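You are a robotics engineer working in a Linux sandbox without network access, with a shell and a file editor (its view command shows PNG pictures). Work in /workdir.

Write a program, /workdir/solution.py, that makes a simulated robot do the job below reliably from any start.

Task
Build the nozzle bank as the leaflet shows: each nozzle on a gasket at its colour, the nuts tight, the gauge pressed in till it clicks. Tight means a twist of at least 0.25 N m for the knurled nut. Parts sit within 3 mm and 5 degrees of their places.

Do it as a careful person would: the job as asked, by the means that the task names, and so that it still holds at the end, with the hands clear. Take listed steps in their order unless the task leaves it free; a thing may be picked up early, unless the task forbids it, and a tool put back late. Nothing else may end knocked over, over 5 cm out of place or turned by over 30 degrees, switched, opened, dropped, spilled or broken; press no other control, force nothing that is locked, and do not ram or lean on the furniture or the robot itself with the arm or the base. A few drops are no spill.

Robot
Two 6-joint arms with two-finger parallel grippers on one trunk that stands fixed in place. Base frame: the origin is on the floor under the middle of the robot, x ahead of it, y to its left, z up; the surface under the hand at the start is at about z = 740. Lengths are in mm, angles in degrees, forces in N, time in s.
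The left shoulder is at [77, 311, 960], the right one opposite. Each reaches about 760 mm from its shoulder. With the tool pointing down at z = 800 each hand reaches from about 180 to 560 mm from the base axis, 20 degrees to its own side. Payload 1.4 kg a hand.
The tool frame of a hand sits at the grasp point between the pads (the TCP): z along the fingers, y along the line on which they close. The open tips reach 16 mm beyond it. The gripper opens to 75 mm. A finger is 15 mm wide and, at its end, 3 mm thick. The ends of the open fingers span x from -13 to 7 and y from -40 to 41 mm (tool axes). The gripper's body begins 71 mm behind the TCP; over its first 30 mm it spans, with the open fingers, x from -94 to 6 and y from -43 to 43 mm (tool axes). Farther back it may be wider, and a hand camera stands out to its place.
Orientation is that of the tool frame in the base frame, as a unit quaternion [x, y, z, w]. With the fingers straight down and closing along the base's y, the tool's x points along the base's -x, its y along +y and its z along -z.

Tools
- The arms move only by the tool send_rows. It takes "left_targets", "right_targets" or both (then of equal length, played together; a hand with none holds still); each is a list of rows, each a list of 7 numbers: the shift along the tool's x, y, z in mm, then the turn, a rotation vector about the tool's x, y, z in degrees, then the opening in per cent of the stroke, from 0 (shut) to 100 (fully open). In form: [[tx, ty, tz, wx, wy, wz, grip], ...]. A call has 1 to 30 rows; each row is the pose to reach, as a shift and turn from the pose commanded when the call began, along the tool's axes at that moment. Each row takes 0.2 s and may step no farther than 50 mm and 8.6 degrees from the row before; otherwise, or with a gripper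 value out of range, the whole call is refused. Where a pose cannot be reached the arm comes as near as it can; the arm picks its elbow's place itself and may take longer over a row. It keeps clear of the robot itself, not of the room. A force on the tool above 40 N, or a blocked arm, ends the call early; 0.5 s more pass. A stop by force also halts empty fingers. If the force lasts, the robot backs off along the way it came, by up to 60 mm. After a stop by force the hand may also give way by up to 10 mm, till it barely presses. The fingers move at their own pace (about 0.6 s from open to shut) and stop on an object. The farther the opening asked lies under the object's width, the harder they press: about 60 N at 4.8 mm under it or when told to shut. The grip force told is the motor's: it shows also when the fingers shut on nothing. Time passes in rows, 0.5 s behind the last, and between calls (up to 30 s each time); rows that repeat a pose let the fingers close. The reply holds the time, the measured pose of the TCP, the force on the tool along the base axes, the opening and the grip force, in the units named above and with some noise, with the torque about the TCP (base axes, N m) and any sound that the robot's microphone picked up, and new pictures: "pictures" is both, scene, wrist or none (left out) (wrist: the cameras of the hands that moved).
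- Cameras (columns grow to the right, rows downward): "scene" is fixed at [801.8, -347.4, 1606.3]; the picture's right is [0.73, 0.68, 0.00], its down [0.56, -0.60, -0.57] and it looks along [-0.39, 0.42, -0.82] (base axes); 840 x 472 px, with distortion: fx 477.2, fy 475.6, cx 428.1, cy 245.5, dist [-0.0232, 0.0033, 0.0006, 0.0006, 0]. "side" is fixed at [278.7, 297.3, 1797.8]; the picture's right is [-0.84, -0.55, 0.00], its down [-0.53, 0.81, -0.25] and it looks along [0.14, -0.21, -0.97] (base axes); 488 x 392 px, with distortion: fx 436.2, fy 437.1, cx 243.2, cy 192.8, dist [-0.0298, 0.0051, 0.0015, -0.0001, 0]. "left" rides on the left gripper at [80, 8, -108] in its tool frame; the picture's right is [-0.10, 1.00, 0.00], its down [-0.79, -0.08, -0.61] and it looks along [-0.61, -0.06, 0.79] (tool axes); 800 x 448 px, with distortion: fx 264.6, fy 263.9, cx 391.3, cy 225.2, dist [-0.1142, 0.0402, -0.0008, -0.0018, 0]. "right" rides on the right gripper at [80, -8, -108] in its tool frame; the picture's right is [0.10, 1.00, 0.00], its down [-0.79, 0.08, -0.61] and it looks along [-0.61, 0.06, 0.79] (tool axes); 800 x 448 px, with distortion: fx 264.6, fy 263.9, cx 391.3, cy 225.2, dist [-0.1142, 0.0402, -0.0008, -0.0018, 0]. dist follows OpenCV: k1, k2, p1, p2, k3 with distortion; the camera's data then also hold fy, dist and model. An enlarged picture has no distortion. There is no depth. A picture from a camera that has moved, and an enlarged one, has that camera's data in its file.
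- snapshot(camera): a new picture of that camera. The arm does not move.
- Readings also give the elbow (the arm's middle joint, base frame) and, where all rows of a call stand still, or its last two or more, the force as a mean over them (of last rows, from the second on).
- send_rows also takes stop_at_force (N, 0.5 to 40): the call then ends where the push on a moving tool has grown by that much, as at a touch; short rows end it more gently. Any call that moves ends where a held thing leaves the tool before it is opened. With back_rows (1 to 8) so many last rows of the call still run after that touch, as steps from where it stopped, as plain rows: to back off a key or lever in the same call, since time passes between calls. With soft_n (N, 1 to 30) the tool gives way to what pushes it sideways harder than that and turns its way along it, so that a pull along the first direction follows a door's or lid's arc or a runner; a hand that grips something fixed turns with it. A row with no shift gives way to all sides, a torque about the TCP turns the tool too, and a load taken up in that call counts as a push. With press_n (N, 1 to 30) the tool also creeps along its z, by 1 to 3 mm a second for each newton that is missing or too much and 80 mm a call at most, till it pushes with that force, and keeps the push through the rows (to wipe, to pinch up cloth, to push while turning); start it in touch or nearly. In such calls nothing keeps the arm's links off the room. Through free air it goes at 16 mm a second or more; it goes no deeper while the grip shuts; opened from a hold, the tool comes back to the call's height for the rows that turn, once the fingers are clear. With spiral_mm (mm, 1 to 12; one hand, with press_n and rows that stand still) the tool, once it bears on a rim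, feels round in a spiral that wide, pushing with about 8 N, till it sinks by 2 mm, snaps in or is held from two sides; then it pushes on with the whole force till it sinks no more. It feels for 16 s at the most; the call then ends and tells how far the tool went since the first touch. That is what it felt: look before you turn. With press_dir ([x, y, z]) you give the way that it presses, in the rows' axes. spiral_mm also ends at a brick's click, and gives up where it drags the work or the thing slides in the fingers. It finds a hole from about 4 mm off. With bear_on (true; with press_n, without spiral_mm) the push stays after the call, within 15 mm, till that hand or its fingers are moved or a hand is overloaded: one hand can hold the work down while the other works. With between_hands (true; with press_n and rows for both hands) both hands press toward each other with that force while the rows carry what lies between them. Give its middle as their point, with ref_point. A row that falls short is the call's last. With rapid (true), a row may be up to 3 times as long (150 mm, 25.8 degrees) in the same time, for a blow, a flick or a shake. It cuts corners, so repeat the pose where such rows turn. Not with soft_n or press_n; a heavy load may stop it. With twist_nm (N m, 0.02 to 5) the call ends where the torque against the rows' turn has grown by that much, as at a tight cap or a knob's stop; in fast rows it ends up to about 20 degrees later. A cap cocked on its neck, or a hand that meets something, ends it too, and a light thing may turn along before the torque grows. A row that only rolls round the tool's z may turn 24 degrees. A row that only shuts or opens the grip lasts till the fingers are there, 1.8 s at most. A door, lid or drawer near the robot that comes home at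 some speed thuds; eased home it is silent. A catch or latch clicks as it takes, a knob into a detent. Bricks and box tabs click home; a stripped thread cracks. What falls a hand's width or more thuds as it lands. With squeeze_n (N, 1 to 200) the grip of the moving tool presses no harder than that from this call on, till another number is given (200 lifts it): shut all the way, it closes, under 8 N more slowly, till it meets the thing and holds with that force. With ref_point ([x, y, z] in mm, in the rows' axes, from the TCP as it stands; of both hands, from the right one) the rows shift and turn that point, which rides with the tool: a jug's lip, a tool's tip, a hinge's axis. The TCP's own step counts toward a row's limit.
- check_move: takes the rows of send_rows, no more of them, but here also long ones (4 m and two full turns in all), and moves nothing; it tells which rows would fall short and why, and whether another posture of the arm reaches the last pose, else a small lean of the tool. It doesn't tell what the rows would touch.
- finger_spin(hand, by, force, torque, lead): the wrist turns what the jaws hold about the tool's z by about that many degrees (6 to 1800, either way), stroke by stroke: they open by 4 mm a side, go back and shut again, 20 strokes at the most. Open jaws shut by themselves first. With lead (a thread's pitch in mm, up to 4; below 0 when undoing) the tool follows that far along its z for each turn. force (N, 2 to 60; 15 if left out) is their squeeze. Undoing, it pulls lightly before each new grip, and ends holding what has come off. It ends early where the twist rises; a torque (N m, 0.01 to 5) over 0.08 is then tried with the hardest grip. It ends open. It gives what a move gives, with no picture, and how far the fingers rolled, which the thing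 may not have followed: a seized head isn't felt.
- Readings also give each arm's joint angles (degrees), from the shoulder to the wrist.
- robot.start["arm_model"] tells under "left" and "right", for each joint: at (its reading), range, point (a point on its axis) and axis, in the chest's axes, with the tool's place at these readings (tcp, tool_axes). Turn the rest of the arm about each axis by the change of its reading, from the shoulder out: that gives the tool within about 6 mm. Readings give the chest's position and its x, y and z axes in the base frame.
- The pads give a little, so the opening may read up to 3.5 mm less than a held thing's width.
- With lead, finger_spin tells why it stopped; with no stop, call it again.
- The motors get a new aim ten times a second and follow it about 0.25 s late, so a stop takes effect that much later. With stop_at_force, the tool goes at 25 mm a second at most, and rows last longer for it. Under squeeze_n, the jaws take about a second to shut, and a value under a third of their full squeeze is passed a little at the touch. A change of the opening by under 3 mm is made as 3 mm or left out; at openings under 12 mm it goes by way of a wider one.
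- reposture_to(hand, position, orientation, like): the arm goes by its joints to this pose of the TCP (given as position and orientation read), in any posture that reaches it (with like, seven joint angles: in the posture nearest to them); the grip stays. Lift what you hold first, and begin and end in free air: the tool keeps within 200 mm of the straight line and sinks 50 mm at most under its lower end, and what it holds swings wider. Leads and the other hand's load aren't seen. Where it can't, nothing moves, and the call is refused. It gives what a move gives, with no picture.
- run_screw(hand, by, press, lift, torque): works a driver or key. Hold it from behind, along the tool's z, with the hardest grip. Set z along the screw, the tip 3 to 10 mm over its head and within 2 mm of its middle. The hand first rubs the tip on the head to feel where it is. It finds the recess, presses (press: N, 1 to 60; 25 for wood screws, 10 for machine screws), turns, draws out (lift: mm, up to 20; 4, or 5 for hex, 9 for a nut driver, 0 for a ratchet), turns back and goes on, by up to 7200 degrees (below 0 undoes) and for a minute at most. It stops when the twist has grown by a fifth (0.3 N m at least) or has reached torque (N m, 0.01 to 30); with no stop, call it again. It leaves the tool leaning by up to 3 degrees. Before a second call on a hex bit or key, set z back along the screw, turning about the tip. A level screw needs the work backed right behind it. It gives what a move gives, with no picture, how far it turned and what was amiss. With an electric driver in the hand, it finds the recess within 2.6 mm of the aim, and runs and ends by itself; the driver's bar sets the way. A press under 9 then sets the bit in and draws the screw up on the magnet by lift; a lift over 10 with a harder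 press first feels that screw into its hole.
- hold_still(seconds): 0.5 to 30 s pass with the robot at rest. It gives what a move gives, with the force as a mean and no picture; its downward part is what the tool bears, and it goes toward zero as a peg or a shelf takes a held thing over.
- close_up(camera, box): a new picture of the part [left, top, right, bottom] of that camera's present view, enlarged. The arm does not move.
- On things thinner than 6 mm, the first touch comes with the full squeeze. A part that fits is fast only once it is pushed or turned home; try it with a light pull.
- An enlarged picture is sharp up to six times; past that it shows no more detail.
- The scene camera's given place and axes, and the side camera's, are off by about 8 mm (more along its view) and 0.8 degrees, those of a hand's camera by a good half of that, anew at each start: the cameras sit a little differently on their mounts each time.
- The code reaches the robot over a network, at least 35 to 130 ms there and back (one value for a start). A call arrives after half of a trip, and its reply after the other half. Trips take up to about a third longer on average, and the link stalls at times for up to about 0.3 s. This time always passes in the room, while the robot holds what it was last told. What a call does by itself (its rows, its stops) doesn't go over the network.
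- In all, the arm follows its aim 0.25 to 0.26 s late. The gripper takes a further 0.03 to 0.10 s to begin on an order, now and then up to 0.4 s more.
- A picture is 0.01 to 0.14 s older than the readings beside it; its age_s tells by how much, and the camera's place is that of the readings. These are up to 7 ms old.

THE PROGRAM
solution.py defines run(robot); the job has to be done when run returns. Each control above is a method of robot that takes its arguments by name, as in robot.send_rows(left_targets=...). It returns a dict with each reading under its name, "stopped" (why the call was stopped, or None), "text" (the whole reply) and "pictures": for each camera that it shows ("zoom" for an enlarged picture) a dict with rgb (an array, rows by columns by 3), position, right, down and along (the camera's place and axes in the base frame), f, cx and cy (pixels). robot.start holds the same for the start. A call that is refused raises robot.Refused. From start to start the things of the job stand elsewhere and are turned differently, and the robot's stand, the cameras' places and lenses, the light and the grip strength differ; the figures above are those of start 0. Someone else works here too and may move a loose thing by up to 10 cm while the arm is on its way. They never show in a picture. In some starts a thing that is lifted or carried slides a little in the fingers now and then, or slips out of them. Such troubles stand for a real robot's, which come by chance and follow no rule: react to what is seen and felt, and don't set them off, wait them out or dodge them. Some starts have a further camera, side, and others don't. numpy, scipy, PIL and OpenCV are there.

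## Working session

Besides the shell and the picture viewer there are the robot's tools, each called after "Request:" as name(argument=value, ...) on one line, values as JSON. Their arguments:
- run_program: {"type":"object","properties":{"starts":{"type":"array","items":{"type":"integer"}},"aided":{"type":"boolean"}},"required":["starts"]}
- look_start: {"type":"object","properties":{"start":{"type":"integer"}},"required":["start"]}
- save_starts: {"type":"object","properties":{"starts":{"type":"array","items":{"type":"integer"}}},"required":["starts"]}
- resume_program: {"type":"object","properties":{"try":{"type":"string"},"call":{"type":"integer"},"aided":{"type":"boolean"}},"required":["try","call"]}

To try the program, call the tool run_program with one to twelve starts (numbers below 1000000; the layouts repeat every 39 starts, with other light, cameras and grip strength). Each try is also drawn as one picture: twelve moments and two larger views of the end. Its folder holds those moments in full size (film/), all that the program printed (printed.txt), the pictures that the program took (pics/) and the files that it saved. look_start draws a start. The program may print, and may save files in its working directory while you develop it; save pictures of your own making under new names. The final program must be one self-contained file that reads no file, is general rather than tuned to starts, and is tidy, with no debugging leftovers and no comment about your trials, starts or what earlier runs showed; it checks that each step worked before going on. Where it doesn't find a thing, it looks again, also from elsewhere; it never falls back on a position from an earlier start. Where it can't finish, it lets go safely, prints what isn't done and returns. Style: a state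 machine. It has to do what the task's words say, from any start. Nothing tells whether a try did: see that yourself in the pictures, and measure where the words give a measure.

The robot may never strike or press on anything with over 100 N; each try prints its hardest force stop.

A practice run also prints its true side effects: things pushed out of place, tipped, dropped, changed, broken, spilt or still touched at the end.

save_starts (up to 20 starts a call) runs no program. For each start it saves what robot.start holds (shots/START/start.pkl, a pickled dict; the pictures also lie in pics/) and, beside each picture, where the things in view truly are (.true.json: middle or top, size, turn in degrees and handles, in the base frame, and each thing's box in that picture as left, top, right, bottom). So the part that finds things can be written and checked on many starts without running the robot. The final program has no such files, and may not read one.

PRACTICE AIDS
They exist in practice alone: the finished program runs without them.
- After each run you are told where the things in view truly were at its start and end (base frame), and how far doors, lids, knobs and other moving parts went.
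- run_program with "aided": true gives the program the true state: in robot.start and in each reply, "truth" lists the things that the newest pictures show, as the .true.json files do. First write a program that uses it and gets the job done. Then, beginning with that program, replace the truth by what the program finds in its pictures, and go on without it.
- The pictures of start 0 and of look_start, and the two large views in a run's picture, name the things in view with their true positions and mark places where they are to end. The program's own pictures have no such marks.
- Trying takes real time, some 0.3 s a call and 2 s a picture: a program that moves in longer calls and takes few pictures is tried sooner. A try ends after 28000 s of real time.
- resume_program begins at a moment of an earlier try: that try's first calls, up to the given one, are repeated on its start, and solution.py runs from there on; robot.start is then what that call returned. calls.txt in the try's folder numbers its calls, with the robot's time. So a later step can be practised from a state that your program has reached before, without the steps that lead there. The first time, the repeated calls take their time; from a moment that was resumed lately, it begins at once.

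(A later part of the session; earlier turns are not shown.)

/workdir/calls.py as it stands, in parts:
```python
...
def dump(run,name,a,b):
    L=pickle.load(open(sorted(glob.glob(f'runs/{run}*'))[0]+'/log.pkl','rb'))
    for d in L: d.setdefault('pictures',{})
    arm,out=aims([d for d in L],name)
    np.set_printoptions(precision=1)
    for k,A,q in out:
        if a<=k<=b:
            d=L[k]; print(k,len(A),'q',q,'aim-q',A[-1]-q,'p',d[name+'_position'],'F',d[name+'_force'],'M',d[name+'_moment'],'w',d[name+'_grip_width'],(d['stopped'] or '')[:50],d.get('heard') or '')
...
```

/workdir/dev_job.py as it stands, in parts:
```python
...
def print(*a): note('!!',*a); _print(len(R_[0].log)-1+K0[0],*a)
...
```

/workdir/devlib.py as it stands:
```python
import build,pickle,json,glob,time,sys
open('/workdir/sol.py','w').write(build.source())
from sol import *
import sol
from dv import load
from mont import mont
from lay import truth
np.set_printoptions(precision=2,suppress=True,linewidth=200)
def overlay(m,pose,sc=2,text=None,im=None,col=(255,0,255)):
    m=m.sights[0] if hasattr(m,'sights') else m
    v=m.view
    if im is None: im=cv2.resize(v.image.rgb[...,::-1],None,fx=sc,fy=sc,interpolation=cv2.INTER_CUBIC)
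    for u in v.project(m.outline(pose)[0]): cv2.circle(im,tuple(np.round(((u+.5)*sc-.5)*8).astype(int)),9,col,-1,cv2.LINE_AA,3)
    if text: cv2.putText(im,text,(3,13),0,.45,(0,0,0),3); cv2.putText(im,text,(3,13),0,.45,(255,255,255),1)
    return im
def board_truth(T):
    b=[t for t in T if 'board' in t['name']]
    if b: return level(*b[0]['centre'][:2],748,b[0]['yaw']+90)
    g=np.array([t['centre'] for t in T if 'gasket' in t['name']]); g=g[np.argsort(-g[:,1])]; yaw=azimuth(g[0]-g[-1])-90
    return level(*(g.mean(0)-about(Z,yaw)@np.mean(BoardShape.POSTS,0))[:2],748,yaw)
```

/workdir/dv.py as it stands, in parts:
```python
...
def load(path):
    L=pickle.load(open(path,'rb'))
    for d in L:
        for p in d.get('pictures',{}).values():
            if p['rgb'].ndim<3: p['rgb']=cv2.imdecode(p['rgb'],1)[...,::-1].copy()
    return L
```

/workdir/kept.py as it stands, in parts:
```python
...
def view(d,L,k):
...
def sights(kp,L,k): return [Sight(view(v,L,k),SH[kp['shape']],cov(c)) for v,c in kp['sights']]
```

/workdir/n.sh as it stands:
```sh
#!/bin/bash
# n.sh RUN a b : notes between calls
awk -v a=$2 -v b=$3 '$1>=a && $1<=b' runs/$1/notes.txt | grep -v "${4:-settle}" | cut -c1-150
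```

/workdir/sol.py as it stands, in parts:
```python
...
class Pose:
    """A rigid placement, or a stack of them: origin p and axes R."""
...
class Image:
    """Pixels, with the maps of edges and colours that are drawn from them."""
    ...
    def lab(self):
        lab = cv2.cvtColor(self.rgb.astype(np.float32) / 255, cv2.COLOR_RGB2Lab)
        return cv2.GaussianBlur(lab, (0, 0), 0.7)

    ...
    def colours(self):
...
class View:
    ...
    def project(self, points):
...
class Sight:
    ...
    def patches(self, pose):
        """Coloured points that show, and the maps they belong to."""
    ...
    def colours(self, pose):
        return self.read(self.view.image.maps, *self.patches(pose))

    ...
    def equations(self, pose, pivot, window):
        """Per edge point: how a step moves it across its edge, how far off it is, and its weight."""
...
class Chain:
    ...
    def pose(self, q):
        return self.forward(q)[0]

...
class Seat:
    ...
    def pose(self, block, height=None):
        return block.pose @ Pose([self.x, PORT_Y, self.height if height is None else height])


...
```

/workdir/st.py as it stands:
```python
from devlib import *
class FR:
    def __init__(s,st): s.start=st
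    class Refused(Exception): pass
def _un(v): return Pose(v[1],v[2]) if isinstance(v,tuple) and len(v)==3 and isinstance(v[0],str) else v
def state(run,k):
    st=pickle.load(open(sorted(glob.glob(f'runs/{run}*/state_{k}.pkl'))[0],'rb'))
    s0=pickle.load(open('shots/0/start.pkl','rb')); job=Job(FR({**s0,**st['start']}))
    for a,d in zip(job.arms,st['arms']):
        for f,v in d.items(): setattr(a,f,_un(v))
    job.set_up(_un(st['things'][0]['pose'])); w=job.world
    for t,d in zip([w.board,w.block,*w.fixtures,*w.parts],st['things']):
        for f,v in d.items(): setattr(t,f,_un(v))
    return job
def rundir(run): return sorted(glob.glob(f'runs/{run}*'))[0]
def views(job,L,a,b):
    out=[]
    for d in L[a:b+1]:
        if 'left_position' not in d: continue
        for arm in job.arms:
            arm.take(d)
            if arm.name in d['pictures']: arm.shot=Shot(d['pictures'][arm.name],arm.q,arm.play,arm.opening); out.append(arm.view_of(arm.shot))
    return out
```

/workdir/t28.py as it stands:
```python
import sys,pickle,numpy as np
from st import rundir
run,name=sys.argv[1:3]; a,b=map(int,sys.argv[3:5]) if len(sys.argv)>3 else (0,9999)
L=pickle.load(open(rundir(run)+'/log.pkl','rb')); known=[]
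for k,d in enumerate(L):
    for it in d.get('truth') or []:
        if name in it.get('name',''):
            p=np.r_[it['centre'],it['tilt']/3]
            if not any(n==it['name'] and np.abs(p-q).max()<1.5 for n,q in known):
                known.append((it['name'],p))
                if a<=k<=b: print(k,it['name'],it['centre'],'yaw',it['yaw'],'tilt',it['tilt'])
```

```bash
cd /workdir; cat src/b_shapes.py | sed -n 1,220p; cat src/f_search.py; cat kept.py
```

```text
# ---------------------------------------------------------------------------- shapes

def ring(z, radius, x=0.0, y=0.0):
    """Points and tangents of a level circle."""
    outward = heading(np.linspace(0, 360, max(16, int(2.5 * radius)), endpoint=False))
    return outward * radius + [x, y, z], np.cross(Z, outward)


def line(a, b, spacing=3.0):
    """Points and tangents of a straight edge."""
    a, b = np.array(a, float), np.array(b, float)
    count = max(2, int(norm(b - a) / spacing))
    shares = (np.arange(count)[:, None] + 0.7) / (count + 0.4)
    return a + shares * (b - a), np.tile(unit(b - a), (count, 1))


def polygon(corners, spacing=3.0):
    return [line(a, b, spacing) for a, b in zip(corners, corners[1:] + corners[:1])]


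def rings(*circles):
    return np.vstack([ring(*circle)[0] for circle in circles])


class Shape:
    """What a thing looks like and the room it takes, in its own frame.

    Cylinders are (x, y, radius, bottom, top), boxes are (low corner, high corner), patches
    give surface points by colour, and rests are the tilts at which it can lie on a table.
    """

    def __init__(self, edges=(), cylinders=(), boxes=(), patches=None, middle=(0, 0, 0), rests=(0,)):
        self.fixed_edges, self.rests = list(edges), rests
        self.cylinders = np.array(cylinders, float).reshape(-1, 5)
        self.boxes = np.array(boxes, float).reshape(-1, 2, 3)
        self.patches = patches or {}
        self.middle = np.array(middle, float)

    def edges(self, eye):
        """Points and tangents of the edges that show from the eye."""
        found = self.fixed_edges + self.silhouettes(eye)
        points, tangents = (np.vstack(column) for column in zip(*found))
        shown = ~self.hides(points, eye)
        return points[shown], tangents[shown]

    def silhouettes(self, eye):
        found = []
        for x, y, radius, bottom, top in self.cylinders:
            sight = eye[:2] - [x, y]
            if norm(sight) > 1.2 * radius and top - bottom > 6:
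                spread = np.degrees(np.arccos(radius / norm(sight)))
                for side in radius * heading(azimuth(sight) + np.array([-spread, spread])):
                    found.append(line(side + [x, y, bottom], side + [x, y, top], 2.5))
        return found

    def hides(self, points, eye, skin=0.3):
        """Which points this shape covers from the eye."""
        sight = eye - points
        sight = np.where(abs(sight) < 1e-6, 1e-6, sight)
        hidden = np.zeros(len(points), bool)
        for x, y, radius, bottom, top in self.cylinders:
            span = np.sort((np.array([[bottom + skin], [top - skin]]) - points[:, 2]) / sight[:, 2], 0)
            near, far = np.clip(span, 0, 1)
            start, way = points[:, :2] - [x, y], sight[:, :2]
            share = np.clip(-(start * way).sum(1) / (way * way).sum(1), near, far)
            hidden |= (far > near) & (norm(start + share[:, None] * way) < radius - skin)
        for low, high in self.boxes:
            a, b = (low + skin - points) / sight, (high - skin - points) / sight
            hidden |= np.minimum(a, b).max(1).clip(0) < np.maximum(a, b).min(1).clip(None, 1)
        return hidden

    def distance(self, points):
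        """How far the points are from the shape; below zero inside it."""
        overhangs = [abs(points - (low + high) / 2) - (high - low) / 2 for low, high in self.boxes]
        for x, y, radius, bottom, top in self.cylinders:
            height = abs(points[..., 2] - (bottom + top) / 2) - (top - bottom) / 2
            overhangs.append(np.stack([norm(points[..., :2] - [x, y]) - radius, height], -1))
        return np.min([norm(o.clip(0)) + o.max(-1).clip(None, 0) for o in overhangs], 0)

    def outward(self, points):
        """The directions of the surface at these points."""
        return np.stack([self.distance(points + d) - self.distance(points - d) for d in np.eye(3)], -1)

    @cached_property
    def hull(self):
        """Points spread over the outside."""
        points = [rings((bottom, r, x, y), ((bottom + top) / 2, r, x, y), (top, r, x, y))[::2]
                  for x, y, r, bottom, top in self.cylinders]
        for low, high in self.boxes:
            counts = np.ceil((high - low) / 18).astype(int) + 1
            lattice = grid(*map(np.linspace, low, high, counts))
            points.append(lattice[((lattice == low) | (lattice == high)).any(1)])
        return np.vstack(points)

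    @cached_property
    def reach(self):
        """Radius about the middle that holds the whole shape."""
        return norm(self.hull - self.middle).max()


class BoardShape(Shape):
    """The board with its four gasket posts and the gauge holder; its top is at z = 0."""

    HALF = np.array([150.0, 360.0, 0.0])
    POSTS = [(-118, 168, 9), (-118, 106, 9), (-118, -53, 9), (-118, -115, 9)]
    HOLDER = (-115, -180, 6)

    def __init__(self, edges=()):
        stands = [(x, y, 11, 0, z) for x, y, z in self.POSTS] + [(*self.HOLDER[:2], 13, 0, 20)]
        super().__init__(edges, stands, [(-self.HALF - 8 * Z, self.HALF)])

    def silhouettes(self, eye):
        found = []
        for across, along in ((X, Y), (-X, Y), (Y, X), (-Y, X)):
            out, run = across * (self.HALF - 0.2), along * self.HALF
            foot = out - Z * (7.8 if eye @ across > out @ across else 0.2)
            found.append(line(foot - run, foot + run, 6))
        return found


# The block's frame lies on the middle of its underside; x points to the inlet.
PORT_X = {"yellow": -82.1, "blue": -12.1, "green": 57.9, "red": 127.9}
PORT_Y, SOCKET_X = 4.4, -139.3
BLOCK_TOP, BOSS_TOP, SPIGOT_TOP, SOCKET_TOP = 36.0, 50.0, 60.0, 52.0


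def block_shape():
    edges = polygon([(-161.2, -31, 35.8), (161.7, -31, 35.8), (161.7, 31.2, 35.8), (-161.2, 31.2, 35.8)], 4)
    edges += [line((-160, y, 0.9), (160, y, 0.9), 10) for y in (-31.8, 31.8)]
    edges += [ring(SOCKET_TOP, 8.8, SOCKET_X, PORT_Y), ring(SOCKET_TOP, 5.8, SOCKET_X, PORT_Y),
              ring(36, 9, SOCKET_X, PORT_Y)]
    cylinders = [(SOCKET_X, PORT_Y, 8.9, 36, SOCKET_TOP)]
    patches = {"yellow": rings((44, 8.9, SOCKET_X, PORT_Y))}
    for colour, x in PORT_X.items():
        edges += polygon([(x - 20, -29.6, 36), (x + 20, -29.6, 36), (x + 20, -18.7, 36), (x - 20, -18.7, 36)])
        edges += polygon([(x - 20, -32, 11), (x + 20, -32, 11), (x + 20, -32, 29), (x - 20, -32, 29)])
        edges += [ring(36, 16.1, x, PORT_Y), ring(BOSS_TOP, 15, x, PORT_Y), ring(BOSS_TOP, 6.7, x, PORT_Y),
                  ring(SPIGOT_TOP, 4.1, x, PORT_Y), ring(SPIGOT_TOP, 5.4, x, PORT_Y)]
        cylinders += [(x, PORT_Y, 16.2, 36, BOSS_TOP - 0.8), (x, PORT_Y, 6.6, 49, SPIGOT_TOP - 1.2)]
        label = grid(x + np.array([-17, -13, 13, 17]), [-27, -24, -21], [36])
        patches[colour] = np.vstack([label, patches.get(colour, label[:0])])
    boxes = [((-162.5, -32, 0), (162.5, 32, 36)), ((162, -11, 7), (184, 11, 29))]
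    return Shape(edges, cylinders, boxes, patches, (0, 0, 30))


def nozzle_shape(colour):
    circles = [(0, 14.5), (4.4, 14.3), (19.8, 10), (40.2, 10.1), (42.3, 8.7), (42.3, 6.5), (0, 7)]
    band = {colour: rings((22, 10.1), (29, 10.1), (36, 10.1))}
    return Shape([ring(*c) for c in circles], [(0, 0, 14.4, 0, 4), (0, 0, 10, 4, 41)], [], band, 21 * Z, (0, 97))


BOARD = BoardShape()
STOCKED_BOARD = BoardShape([ring(z + 4, 14.5, x, y) for x, y, z in BoardShape.POSTS])
BEAM = Shape([line((162, -420, z), (162, 420, z), 8) for z in (795, 858)], [], [((-40, -430, 795), (162, 430, 858))],
             middle=(162, 0, 826))
LEAFLET = Shape(boxes=[((0, -330, 0), (200, 330, 300))])
BLOCK = block_shape()
NOZZLES = {colour: nozzle_shape(colour) for colour in PORT_X}
GASKET = Shape([ring(0.3, 14.6), ring(3.5, 14.6), ring(3.5, 7.1), ring(0.3, 7.1)], [(0, 0, 14.6, 0, 3.5)], [],
               {"pale": rings((3.5, 11), (0, 11))}, 2 * Z)
NUT = Shape([ring(0.3, 20.55), ring(21, 20.15), ring(21, 10.7), ring(0, 16.5)], [(0, 0, 20.5, 0, 20.6)], [],
            {"yellow": rings((6, 20.6), (15, 20.6), (21, 15), (0, 18.5))}, 10.5 * Z, (0, 90, 180))
GAUGE = Shape([ring(0, 4), ring(24, 20.2), ring(39, 20.3), ring(41.2, 20.7), ring(42, 18.8)],
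              [(0, 0, 4, 0, 22.5), (0, 0, 20.3, 22.5, 41.5)], [],
              {"pale": rings((41.7, 7)), "grey": rings((41.7, 15)), "dark": rings((31, 20.4), (22.4, 14)),
               "yellow": rings((8, 4.1))[::2]}, 27 * Z, (0, 53, 90, 180))

# A finger by its sections: place along the tool's z, thickness, and the pad's far edge in x.
FINGER_FRONT, FINGER_TIP = 7.0, 16.0
FINGER = np.array([(16, 2.65, -3.6), (13, 3.3, -6.4), (8, 4.1, -11.1), (0, 5.5, -17.8), (-6, 6.5, -21.2),
                   (-12, 7.75, -24.9), (-20, 11.1, -30.1), (-30, 15.2, -36.3), (-40, 19.3, -43),
                   (-50, 23.4, -62), (-60, 25.5, -94)])


class HandShape(Shape):
    """The gripper at an opening, in the tool frame."""

    def __init__(self, opening):
        self.half = opening / 2
        span = max(self.half + 26, 50)
        edges, boxes = [], [((-94, -span, -101), (FINGER_FRONT, span, -58))]
        for side in (-1, 1):
            pad = side * self.half
            edges.append(line((FINGER_FRONT - 1, pad, FINGER_TIP), (FINGER[0, 2], pad, FINGER_TIP)))
            for (z0, thick0, far0), (z1, thick1, far1) in zip(FINGER, FINGER[1:]):
                outer0, outer1 = pad + side * thick0, pad + side * thick1
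                if z1 > -55:
                    edges.append(line((FINGER_FRONT, outer0, z0), (FINGER_FRONT, outer1, z1), 2))
                if z1 > -45 and opening > 25:
                    edges.append(line((far0, pad, z0), (far1, pad, z1), 2))
                boxes.append(((far1, min(pad, outer1), z1), (FINGER_FRONT, max(pad, outer1), z0)))
        super().__init__(edges, [], boxes)

    def edges(self, eye):
        return tuple(np.vstack(column) for column in zip(*self.fixed_edges))

    @cached_property
    def fingers(self):
        points = []
        for z in (16, 13, 9, 4, -2, -10, -20, -32, -45):
            thick, far = (np.interp(-z, -FINGER[:, 0], FINGER[:, k]) for k in (1, 2))
            xs = np.linspace(far, FINGER_FRONT, 3 + int(-far / 14))
            points.append(grid(xs, np.outer([-1, 1], [self.half, self.half + thick]).ravel(), [z]))
        return np.vstack(points)

    @cached_property
    def body(self):
        """Points of the rails, the wrist and the camera."""
        span = self.boxes[0, 1, 1]
        return np.vstack([grid(np.linspace(-94, 7, 5), np.linspace(-span, span, 5), [-60]),
                          grid([-94, -44, 7], [-span, 0, span], [-101]),
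                          rings((-150, 42, -44), (-205, 42, -44))[::13],
                          grid([60, 78, 96], [-26, 0, 26], [-126, -90]), grid([35], [-15, 15], [-115])])


@lru_cache(maxsize=200)
def hand_shape(opening):
    return HandShape(opening)


# ---------------------------------------------------------------------------- finding things

FOUND = 0.42     # the score from which a fit counts
SPOT_Z = 754.0   # the height at which the bench is mapped


class Search:
    """Finds the block and the loose parts in a set of views."""

    CELL = 3.0

    def __init__(self, world, views):
        self.world, self.views = world, views
        x, y, _ = world.board.pose.p
        self.xs, self.ys = x + np.arange(-400, 180, self.CELL), y + np.arange(-570, 570, self.CELL)

    def fused(self, z, measure):
        """A map of the bench at a height: some measure of the pictures, averaged over the views."""
        points = grid(self.xs, self.ys, [z]).reshape(len(self.xs), len(self.ys), 3)
        total, weights = 0, 0.05
        for view in self.views:
            image, shown = view.plan(self.xs, self.ys, z)
            sight = view.camera.p - points
            weight = shown * (400 * view.focal[0] * sight[..., 2] / norm(sight) ** 3) ** 2
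            total, weights = total + weight * measure(image, shown), weights + weight
        return total / weights

    def sights(self, shape, pose, without=(), count=3):
        """The sights that show a place best."""
        middle, covers = pose(shape.middle), self.world.covers(without)
        hull = pose(shape.hull[::1 + len(shape.hull) // 40])
        merits = [view.shows(hull, covers).mean() ** 2 * view.scale(middle)
                  * np.clip(angle(view.camera.p - middle, Z), 15, 35) for view in self.views]
        chosen = [self.views[k] for k in np.argsort(merits)[::-1][:count] if merits[k] > 0.15 * max(merits) > 0]
        return [Sight(view if shape is BLOCK else view.crop(middle, 52), shape, covers) for view in chosen]

    def beam(self):
        """The robot's own beam, whose front the hands come close to."""
        sights = [Sight(view, BEAM) for view in self.views if view.camera.p[0] > 190]
        sights = [sight for sight in sights if sight.outline(Pose())[2] > 0.2]
        fit = Matcher(sights).find([Pose()], [12, 0, 1, 0, 0, 0.7]) if sights else Fit(None)
        if fit.score > 0.35:
            self.world.fixtures[0].pose = fit.pose

    def block(self):
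        """The block: by the row of its four coloured labels, or about where it was."""
        maps = self.fused(BOARD_Z + 32, lambda image, _: np.array([image.colour(name) for name in PORT_X]))
        maps = [np.log(cv2.GaussianBlur(m, (0, 0), 2.5) + 0.002) for m in maps]
        guesses = []
        for yaw in range(0, 360, 4):
            offsets = np.array([[x, -24, 0] for x in PORT_X.values()]) @ about(Z, yaw).T / self.CELL
            votes = sum(np.roll(m, -offset[:2].round().astype(int), (0, 1)) for m, offset in zip(maps, offsets))
            i, j = np.unravel_index(votes.argmax(), votes.shape)
            guesses.append((votes[i, j], level(self.xs[i], self.ys[j], 0, yaw)))
        guesses = [self.world.grounded(BLOCK, max(guesses, key=lambda g: g[0])[1]), self.world.block.pose]
        return best_of(self.block_about(guess) for guess in guesses if guess is not None)

    def block_about(self, guess):
        """The block lying flat, or leaning where it lies half on the board."""
        sights = self.sights(BLOCK, guess, [self.world.block], 4)
        if not sights:
            return Fit(guess)
        flat, leaning = (Matcher(sights).find([guess], [6, 6, 1.5 + lean, lean, lean / 3, 2.5], 1200) for lean in (0.2, 3))
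        astride = np.ptp(self.world.ground(flat.pose(BLOCK.hull), 5)) > 0
        return leaning if astride and leaning.score > flat.score + 0.1 else flat

    def standing_out(self, image, shown):
        """Where a flattened picture shows neither bare table nor bare board."""
        lab = cv2.cvtColor(image.rgb, cv2.COLOR_RGB2Lab)
        points = grid(self.xs, self.ys, [0]).reshape(*shown.shape, 3)
        on_board = self.world.ground(points) > TABLE_Z
        grounds = [np.median(lab[shown & area], 0) for area in (on_board, ~on_board) if (shown & area).sum() > 200]
        gaps = [norm((lab.astype(np.float32) - g) * [0.14, 1, 1]) for g in [cv2.medianBlur(lab, 23), *grounds]]
        return ramp(np.min(gaps, 0), 3, 9)

    def spots(self):
        """Places where something stands or lies, the clearest first."""
        strength = cv2.GaussianBlur(self.fused(SPOT_Z, self.standing_out), (0, 0), 2.2)
        peaks = np.argwhere((strength > 0.22) & (strength == cv2.dilate(strength, np.ones((9, 9)))))
        peaks = peaks[np.argsort(-strength[tuple(peaks.T)])]
        spots = np.c_[self.xs[peaks[:, 0]], self.ys[peaks[:, 1]], np.full(len(peaks), SPOT_Z)]
        if self.world.block.pose is not None:
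            spots = spots[self.world.room(spots[:, None], [self.world.block]) > 6]
        return spots[:40]

    def spots_on_block(self):
        spots = grid(np.arange(-160, 161, 16), [-24, -8, 8, 24], [BOSS_TOP - 2])
        return self.world.block.pose(spots[BLOCK.distance(spots) > 8])

    def part(self, shape, spot, fallen):
        """The best fit of a part about a spot: standing, or with fallen in any other rest."""
        world, tilts = self.world, shape.rests[1:] if fallen else shape.rests[:1]
        guesses = [world.rest(shape, spot, tilt, towards) for tilt in tilts
                   for towards in range(0, 360 if tilt % 180 else 1, 30)]
        on_block = spot[2] > SPOT_Z
        guesses = [guess.shifted(BLOCK_TOP * Z * on_block) for guess in guesses]
        sights = self.sights(shape, guesses[0]) if guesses else []
        if not sights or not self.has_colours(sights):
            return Fit(None)
        guesses += [] if fallen or on_block else world.perches(shape, spot)
        lean = 9 if on_block or world.on_edge(shape, spot) else 1.5
        fit = Matcher(sights).find(guesses, [6, 6, 0.3 * lean + 0.7, lean, lean, 12 if fallen else 0], 300)
        middle = fit.pose(shape.middle)
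        fit.score -= 0.1 * (shape is GASKET) + 0.06 * sum(norm(middle - doubt) < 15 for doubt in world.doubts)
        fit.score -= 0.02 * max(min(abs(fit.pose.tilt - rest) for rest in shape.rests) - 24, 0)
        fit.score -= 0.1 * max(-2 - world.room(fit.pose(shape.hull), [world.block]), 0)
        return fit

    @staticmethod
    def has_colours(sights):
        """Whether the close views hold enough of the shape's chief colour to be worth a fit."""
        colour = next(iter(sights[0].shape.patches))
        return max(sight.view.image.colour(colour).mean() for sight in sights) > 0.006

    def parts(self, missing):
        """Gives the missing parts the poses that fit best, each spot to one part."""
        for spots, fallen in product((self.spots(), self.spots_on_block()), (False, True)):
            shapes = {part.shape: None for part in missing if part.pose is None}
            free = [spot for spot in spots if not self.taken(spot)]
            fits = [(self.part(shape, spot, fallen), shape) for spot in free for shape in shapes]
            for fit, shape in sorted(fits, key=lambda pair: -pair[0].score):
                takers = [part for part in missing if part.pose is None and part.shape is shape]
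                if fit.score > FOUND and fit.shown > 0.6 and takers and not self.taken(fit.pose(shape.middle)):
                    takers[0].pose = self.world.at_rest(shape, fit.pose) or fit.pose

    def taken(self, spot):
        return any(norm((part.middle - spot)[:2]) < 19 for part in self.world.parts if part.pose is not None)
from devlib import *
SH={'gasket':GASKET,'nut':NUT,'gauge':GAUGE,'beam':BEAM,'board':STOCKED_BOARD,**NOZZLES,'block':BLOCK}
def cov(cs): return [(SH[n] if isinstance(n,str) else hand_shape(round(n)),Pose(p,R)) for n,p,R in cs]
def view(d,L,k):
    if d['rgb'] is None:
        want='zoom' if d['dist'] is None else None
        for j in (k,k-1,k-2):
            ps=[p for c,p in L[j].get('pictures',{}).items() if (c=='zoom')==(want=='zoom')]
            if ps: rgb=ps[0]['rgb']; break
    else: rgb=cv2.imdecode(d['rgb'],1)
    if 'whole' in d: return Crop(view(d['whole'],L,k),Image(rgb),d['focal'],d['centre'],Pose(*d['cam']))
    return View(Image(rgb),d['focal'],d['centre'],d['dist'],Pose(*d['cam']),cov(d['covers']))
def sights(kp,L,k): return [Sight(view(v,L,k),SH[kp['shape']],cov(c)) for v,c in kp['sights']]
```

```bash
cd /workdir; cat > t41.py <<'E'
from kept import *
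L=load(sorted(glob.glob('runs/023_start28*'))[0]+'/log.pkl')
for k in (369,425,492,548):
    for kp in L[k].get('keep',[]):
        if kp['shape']!='blue': continue
        s=sights(kp,L,k)[-1]; pose=Pose(*kp['pose'])
        sl,off,w,sh=s.equations(pose,pose.p,2)
        pts,lay=s.patches(pose); px=s.view.project(pts).round().astype(int)
        red,blue=s.view.image.chroma; li=s.view.image.lab[...,0]
        print(k,round(kp['score'],2),'edge',round((w*np.exp(-0.5*(off/0.8)**2)).sum()/(len(off)+12),2),len(off),'w',w.mean().round(2),'col',s.colours(pose).mean().round(2))
        np.set_printoptions(precision=2)
        print(' red',red[px[:,1],px[:,0]][::2]);print(' blue',blue[px[:,1],px[:,0]][::2]);print(' L',li[px[:,1],px[:,0]][::2].round())
        H,W=red.shape
        for nm,(a,b) in dict(tl=(8,8),bl=(H-30,8),c=(H//2,W-8)).items(): print('  ',nm,red[a,b].round(2),blue[a,b].round(2),li[a,b].round())
E
python3 t41.py
```

```text
369 0.29 edge 0.45 139 w 0.73 col 0.28
 red [-0.61 -0.33 -0.23 -0.36 -0.43 -0.53 -0.28 -0.29 -0.51 -0.63 -0.39 -0.26 -0.36 -0.41]
 blue [0.2  0.17 0.14 0.17 0.15 0.2  0.15 0.16 0.21 0.21 0.18 0.15 0.17 0.16]
 L [41. 50. 54. 50. 41. 37. 52. 53. 32. 38. 49. 53. 50. 44.]
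   tl -0.25 0.19 29.0
   bl -0.04 -0.11 55.0
   c -0.02 -0.1 55.0
425 0.44 edge 0.48 139 w 0.7 col 0.53
 red [-0.59 -0.33 -0.23 -0.35 -0.43 -0.55 -0.26 -0.29 -0.52 -0.67 -0.38 -0.26 -0.4  -0.54]
 blue [0.2  0.16 0.13 0.16 0.16 0.2  0.15 0.16 0.2  0.21 0.18 0.15 0.18 0.19]
 L [45. 55. 58. 54. 46. 38. 57. 57. 37. 44. 53. 57. 53. 43.]
   tl -0.23 0.19 32.0
   bl -0.04 -0.11 59.0
   c -0.02 -0.1 59.0
492 0.37 edge 0.43 139 w 0.72 col 0.46
 red [-0.45 -0.32 -0.31 -0.58 -0.9  -0.47 -0.38 -0.52 -0.99 -0.58 -0.45 -0.45 -0.84 -1.13]
 blue [0.17 0.16 0.16 0.21 0.25 0.2  0.18 0.21 0.26 0.21 0.19 0.2  0.24 0.27]
 L [45. 52. 52. 46. 37. 36. 47. 47. 37. 41. 37. 48. 41. 31.]
   tl -0.03 -0.11 55.0
   bl -0.27 0.23 23.0
   c -0.06 -0.13 54.0
548 0.42 edge 0.49 139 w 0.7 col 0.47
 red [-0.53 -0.35 -0.33 -0.73 -0.89 -0.45 -0.37 -0.55 -1.01 -0.6  -0.43 -0.45 -0.95 -1.06]
 blue [0.19 0.17 0.17 0.22 0.25 0.19 0.18 0.21 0.26 0.21 0.19 0.2  0.25 0.28]
 L [44. 51. 51. 43. 31. 37. 47. 46. 34. 43. 48. 47. 38. 26.]
   tl -0.03 -0.11 54.0
   bl -0.26 0.21 24.0
   c -0.06 -0.13 53.0
```

```bash
cd /workdir; cat > t42.py <<'E'
from kept import *
import matplotlib
E
python3 t42.py 2>&1 | tail -1; cat > t42.py <<'E'
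from kept import *
out={}
for r in sorted(glob.glob('runs/023_*')+glob.glob('runs/021_*')):
    L=load(r+'/log.pkl'); band=[];board=[]
    for k,d in enumerate(L):
        for kp in d.get('keep',[]):
            if kp['shape']=='blue' and kp['score']>0.28:
                s=sights(kp,L,k)[-1]; pose=Pose(*kp['pose'])
                pts,lay=s.patches(pose); px=s.view.project(pts).round().astype(int)
                red,blue=s.view.image.chroma; li=s.view.image.lab[...,0]
                band.append(np.c_[red[px[:,1],px[:,0]],blue[px[:,1],px[:,0]],li[px[:,1],px[:,0]]])
        if k<38:
            for c,p in d.get('pictures',{}).items():
                if c in('left','right'):
                    im=Image(p['rgb'][::4,::4]); red,blue=im.chroma; li=im.lab[...,0]
                    m=(blue-red>0.25)&(blue>0.05); m=cv2.erode(m.astype(np.uint8),np.ones((7,7)))>0
                    board.append(np.c_[red[m],blue[m],li[m]][::20])
    board=np.vstack(board); band=np.vstack(band) if band else np.zeros((0,3)); out[r]=(band,board)
    np.set_printoptions(precision=2)
    f=lambda a: a[:,2]-60*(a[:,0]+0.25)
    print(r[5:],'board red',np.percentile(board[:,0],[2,50,98]),'L',np.percentile(board[:,2],[2,50,98]).round(),'f',np.percentile(f(board),[50,90,98]).round(),'| band f',np.percentile(f(band),[10,25,50]).round() if len(band) else '',flush=True)
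pickle.dump(out,open('blue.pkl','wb'))
E
timeout 570 python3 t42.py
```

```text
ModuleNotFoundError: No module named 'matplotlib'
021_start0 board red [-0.61 -0.28 -0.22] L [21. 37. 45.] f [39. 43. 48.] | band f [48. 75. 93.]
021_start1 board red [-0.96 -0.36 -0.29] L [18. 37. 49.] f [45. 53. 66.] | band f [ 66.  95. 103.]
021_start11 board red [-0.76 -0.29 -0.22] L [22. 35. 45.] f [38. 45. 59.] | band f 
021_start13 board red [-0.83 -0.28 -0.21] L [19. 39. 56.] f [45. 55. 64.] | band f [80. 91. 93.]
021_start17 board red [-0.94 -0.33 -0.27] L [21. 37. 43.] f [43. 47. 69.] | band f [71. 79. 92.]
021_start2 board red [-0.82 -0.29 -0.22] L [27. 44. 50.] f [47. 51. 69.] | band f [83. 87. 90.]
021_start20 board red [-0.9  -0.33 -0.26] L [28. 43. 53.] f [49. 57. 75.] | band f [70. 79. 97.]
021_start4 board red [-0.63 -0.24 -0.17] L [26. 38. 46.] f [37. 43. 55.] | band f [33. 77. 87.]
023_start11 board red [-0.75 -0.29 -0.22] L [22. 36. 45.] f [39. 45. 58.] | band f [70. 82. 87.]
023_start13 board red [-0.83 -0.29 -0.21] L [20. 39. 56.] f [45. 55. 63.] | band f [69. 90. 99.]
023_start15 board red [-0.66 -0.29 -0.18] L [30. 46. 54.] f [49. 56. 63.] | band f 
023_start28 board red [-0.88 -0.28 -0.19] L [20. 30. 43.] f [32. 48. 63.] | band f [50. 55. 58.]
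023_start3 board red [-0.73 -0.29 -0.23] L [17. 34. 41.] f [38. 42. 52.] | band f [  9.  76. 108.]
023_start4 board red [-0.66 -0.24 -0.17] L [25. 37. 46.] f [37. 43. 56.] | band f [45. 77. 90.]
023_start7 board red [-0.86 -0.32 -0.26] L [22. 37. 49.] f [42. 54. 69.] | band f [76. 89. 92.]
023_start9 board red [-0.8  -0.29 -0.22] L [27. 44. 55.] f [48. 60. 70.] | band f [70. 82. 88.]
```

```bash
cd /workdir; ./n.sh 023_start7 1000 1200 'settle\|fit block\|sits\|fit beam' | cut -c1-130; python3 t28.py 023_start7 gauge;  ./n.sh 023_start4 895 1150 'settle\|fit block\|sits\|fit beam\|fit nut\|fit [ybgr][elre][lued][le ]' | cut -c1-130; python3 t28.py 023_start4 gauge
```

```text
1003   stroke 32 210.0 False [0.06, 0.09, 0.16, 0.06, 0.07] [ 0.6 -1.3 -1. ]
1006   shut 40.2 27.7
1013   stroke 32 210.0 False [0.14, 0.11, 0.18, -0.05, 0.11] [ 0.8 -0.1 -2.7]
1016   shut 40.5 28.0
1020   stroke 32 67.5 True [-0.1, -0.05, -0.02, 0.1, 0.65] [ 1.8 -0.1 -1.3]
1022   shut 40.2 56.9
1026   stroke 200 4.5 True [0.02, -0.03, -0.01, 0.47, 0.63] [-1.2 -0.1  0.6]
1029   fit nut 0.56 0.84 [-0.3  0.1 -1.3  0.5 -1.6 -0. ]
1029   fit red 0.60 0.65 [-0.1  1.1  0.5  0.3 -0.7 -0. ]
1029 PICK gauge
1031   fit gauge 0.57 1.00 [ 0.7 -3.  -6.1 -1.5 10.1 -3.5]
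1047 !! Setback: the left arm does not reach that far
1047 RECOVER gauge
1049 PICK gauge
1051   fit gauge 0.51 1.00 [ -4.5  -2.3   3.8  -0.3 -13.7  -2.8]
1051 !! Setback: the gauge stands a little differently
1051 RECOVER gauge
1053 PICK gauge
1055   fit gauge 0.55 1.00 [ 0.5 -0.5 -1.8  0.   1.5  0.1]
1060   round left gauge 12 [-1.5 -1.  -0.4]
1061   shut 39.8 56.8
1062 SET_DOWN gauge
1065   fit gauge 0.48 1.00 [-4.6 -0.   1.7  0.2 -3.4 -0.3]
1069   fit gauge 0.63 1.00 [ 0.7  2.4 -1.2  0.4  0.1 -7.2]
1069 PICK gauge
1073   fit gauge 0.61 1.00 [ 1.9  3.7 -2.   0.   0.1 -0.1]
1077   round right gauge 17 [0.1 0.7 1. ]
1078   shut 39.5 56.9
1079 FIT gauge
1082   fit gauge 0.39 1.00 [-0.1  0.3  1.1 -0.   0.6 -0.1]
1089   height 49.4
1097   height 49.6
1099   height 40.0
1099   insert gauge True [-0.4 -2.3  2. ]
1101 !! Setback: the right arm was stopped: out of reach
1101 RECOVER gauge
1105   fit gauge 0.46 1.00 [-0.6 -0.2  0.7 -0.1 -0.5  0.1]
1109   fit gauge 0.09 1.00 [-2.3  7.7 -0.9 -2.6 -0.5  1.1]
1109 !! Setback: the gauge is not where it was
1109 RECOVER gauge
1111 FINISH gauge
1112 !! Not done: press in the gauge at the gauge port
0 vacuum gauge [349.0, -159.0, 759.0] yaw -112.0 tilt 0
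100 vacuum gauge [327.0, -160.0, 759.0] yaw -93.0 tilt 75
1032 vacuum gauge [324.0, -160.0, 760.0] yaw -85.0 tilt 85
1033 vacuum gauge [322.0, -160.0, 760.0] yaw -84.0 tilt 90
1035 vacuum gauge [322.0, -163.0, 761.0] yaw -86.0 tilt 90
1038 vacuum gauge [322.0, -158.0, 761.0] yaw -86.0 tilt 90
1041 vacuum gauge [322.0, -165.0, 761.0] yaw -86.0 tilt 90
1062 vacuum gauge [319.0, -156.0, 767.0] yaw -90.0 tilt 89
1063 vacuum gauge [348.0, -183.0, 808.0] yaw 94.0 tilt 68
1064 vacuum gauge [341.0, -210.0, 767.0] yaw 61.0 tilt 54
1066 vacuum gauge [344.0, -214.0, 754.0] yaw 60.0 tilt 52
1067 vacuum gauge [344.0, -216.0, 754.0] yaw 63.0 tilt 54
1079 vacuum gauge [342.0, -214.0, 773.0] yaw 61.0 tilt 54
1080 vacuum gauge [335.0, 167.0, 833.0] yaw 47.0 tilt 1
1083 vacuum gauge [343.0, 167.0, 817.0] yaw 46.0 tilt 1
1084 vacuum gauge [342.0, 167.0, 815.0] yaw 46.0 tilt 1
1085 vacuum gauge [342.0, 168.0, 819.0] yaw 46.0 tilt 1
1087 vacuum gauge [343.0, 167.0, 813.0] yaw 46.0 tilt 0
1089 vacuum gauge [342.0, 170.0, 811.0] yaw 46.0 tilt 1
1092 vacuum gauge [342.0, 170.0, 817.0] yaw 46.0 tilt 1
1095 vacuum gauge [343.0, 170.0, 820.0] yaw 46.0 tilt 1
1098 vacuum gauge [339.0, 168.0, 816.0] yaw 46.0 tilt 0
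1099 vacuum gauge [339.0, 170.0, 801.0] yaw 46.0 tilt 0
1100 vacuum gauge [339.0, 170.0, 798.0] yaw 46.0 tilt 0
1104 vacuum gauge [347.0, -208.0, 786.0] yaw -1.0 tilt 73
1106 vacuum gauge [349.0, -207.0, 758.0] yaw 0.0 tilt 73
1107 vacuum gauge [347.0, -197.0, 754.0] yaw -11.0 tilt 53
896   fit gauge 0.63 1.00 [ 0.8  0.5 -0.3  0.4 -1.8  0. ]
901   round right gauge 18 [-0.4  0.4  0. ]
902   shut 39.5 55.0
903 FIT gauge
906   fit gauge 0.48 1.00 [-2.   0.6  0.7 -0.1 -1.6 -0.2]
906 !! Setback: the right arm does not reach that far
906 RECOVER gauge
910   fit gauge 0.53 1.00 [-0.3 -0.7  5.9  0.5  4.1  0.4]
914   fit gauge 0.29 1.00 [-9.7 -3.3 -0.5  0.5 -0.6 12.2]
914 !! Setback: the gauge is not where it was
914 RECOVER gauge
916 SURVEY 
952   missing [] [9, 9]
952 INSPECT gauge
952 PICK gauge
956   fit gauge 0.51 1.00 [ 2.5  0.2 -3.4  0.4  0.1  1.7]
959   round left gauge 38 [ 1.9 -1.5  1.6]
960   shut 40.0 54.9
961 FIT gauge
965   fit gauge 0.63 1.00 [-6.3  1.6  4.6 -1.1 -6.1 -0.6]
968   height 51.4
971   height 51.8
976   height 51.2
979   height 51.7
982   height 51.2
985   height 51.6
987   height 51.7
988   insert gauge False [ 0.7 -0.7 28.1]
991   fit gauge 0.69 1.00 [ 0.8  1.  -0.4 -1.4  0.8 -0.6]
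993   height 52.3
997   height 52.0
1002   height 52.1
1006   height 51.7
1011   height 52.1
1018   height 51.9
1023   height 52.3
1024   insert gauge False [ 0.6 -0.5 27.6]
1024 !! Setback: the gauge does not go on
1024 RECOVER gauge
1028   fit gauge 0.62 1.00 [-10.2  -0.8  -6.2   0.2 -18.6   0.5]
1032   fit gauge 0.45 1.00 [ 5.2  4.2 -1.7 -0.8 -0.6  3.9]
1034 SURVEY 
1071   missing [] [9, 9]
1071 INSPECT gauge
1071 PICK gauge
1074   fit gauge 0.50 1.00 [ 0.2  5.2 -0.3  1.8  0.3 -1.8]
1079   round left gauge 35 [-1.3  2.3 -0.9]
1080   shut 39.8 55.1
1081 FIT gauge
1085   fit gauge 0.66 1.00 [-3.   2.5  5.3 -3.9  0.4 -1.7]
1088   height 40.3
1088   insert gauge True [ 0.2 -0.8  2.3]
1091   height 38.8
1091   press True 38.82105013985316
1095   fit gauge 0.66 1.00 [-1.4  0.8  1.7  1.4  1.9  0. ]
1095 FINISH gauge
1096 !! The nozzle bank is built.
0 vacuum gauge [438.0, -118.0, 759.0] yaw 79.0 tilt 0
903 vacuum gauge [433.0, -121.0, 778.0] yaw 79.0 tilt 1
904 vacuum gauge [360.0, 154.0, 821.0] yaw 89.0 tilt 1
907 vacuum gauge [360.0, 153.0, 841.0] yaw 89.0 tilt 1
908 vacuum gauge [359.0, 152.0, 843.0] yaw 89.0 tilt 1
909 vacuum gauge [424.0, -227.0, 782.0] yaw 135.0 tilt 35
911 vacuum gauge [423.0, -227.0, 761.0] yaw 135.0 tilt 35
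912 vacuum gauge [426.0, -232.0, 754.0] yaw 147.0 tilt 53
913 vacuum gauge [414.0, -231.0, 754.0] yaw 114.0 tilt 53
960 vacuum gauge [418.0, -232.0, 754.0] yaw 122.0 tilt 54
961 vacuum gauge [415.0, -228.0, 764.0] yaw 122.0 tilt 53
962 vacuum gauge [392.0, 121.0, 863.0] yaw -125.0 tilt 17
963 vacuum gauge [370.0, 156.0, 821.0] yaw -107.0 tilt 7
966 vacuum gauge [369.0, 157.0, 816.0] yaw -107.0 tilt 7
967 vacuum gauge [365.0, 156.0, 814.0] yaw -107.0 tilt 7
968 vacuum gauge [365.0, 156.0, 811.0] yaw -107.0 tilt 7
969 vacuum gauge [367.0, 156.0, 812.0] yaw -107.0 tilt 7
972 vacuum gauge [363.0, 157.0, 815.0] yaw -107.0 tilt 7
973 vacuum gauge [365.0, 155.0, 817.0] yaw -107.0 tilt 7
980 vacuum gauge [365.0, 154.0, 815.0] yaw -107.0 tilt 7
983 vacuum gauge [366.0, 159.0, 814.0] yaw -107.0 tilt 6
988 vacuum gauge [365.0, 156.0, 824.0] yaw -107.0 tilt 6
995 vacuum gauge [369.0, 155.0, 814.0] yaw -107.0 tilt 8
996 vacuum gauge [367.0, 155.0, 815.0] yaw -107.0 tilt 8
998 vacuum gauge [365.0, 153.0, 813.0] yaw -107.0 tilt 8
1002 vacuum gauge [365.0, 154.0, 811.0] yaw -107.0 tilt 8
1003 vacuum gauge [369.0, 155.0, 816.0] yaw -108.0 tilt 8
1008 vacuum gauge [367.0, 153.0, 817.0] yaw -108.0 tilt 8
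1025 vacuum gauge [368.0, 154.0, 846.0] yaw -108.0 tilt 7
1027 vacuum gauge [423.0, -144.0, 786.0] yaw 157.0 tilt 48
1028 vacuum gauge [420.0, -141.0, 782.0] yaw 157.0 tilt 47
1029 vacuum gauge [424.0, -145.0, 755.0] yaw 157.0 tilt 48
1030 vacuum gauge [420.0, -147.0, 754.0] yaw 149.0 tilt 53
1031 vacuum gauge [427.0, -145.0, 754.0] yaw 166.0 tilt 54
1081 vacuum gauge [424.0, -143.0, 766.0] yaw 165.0 tilt 53
1082 vacuum gauge [366.0, 158.0, 877.0] yaw -96.0 tilt 4
1083 vacuum gauge [365.0, 158.0, 816.0] yaw -96.0 tilt 4
1087 vacuum gauge [365.0, 157.0, 813.0] yaw -96.0 tilt 2
1088 vacuum gauge [364.0, 157.0, 798.0] yaw -96.0 tilt 2
```

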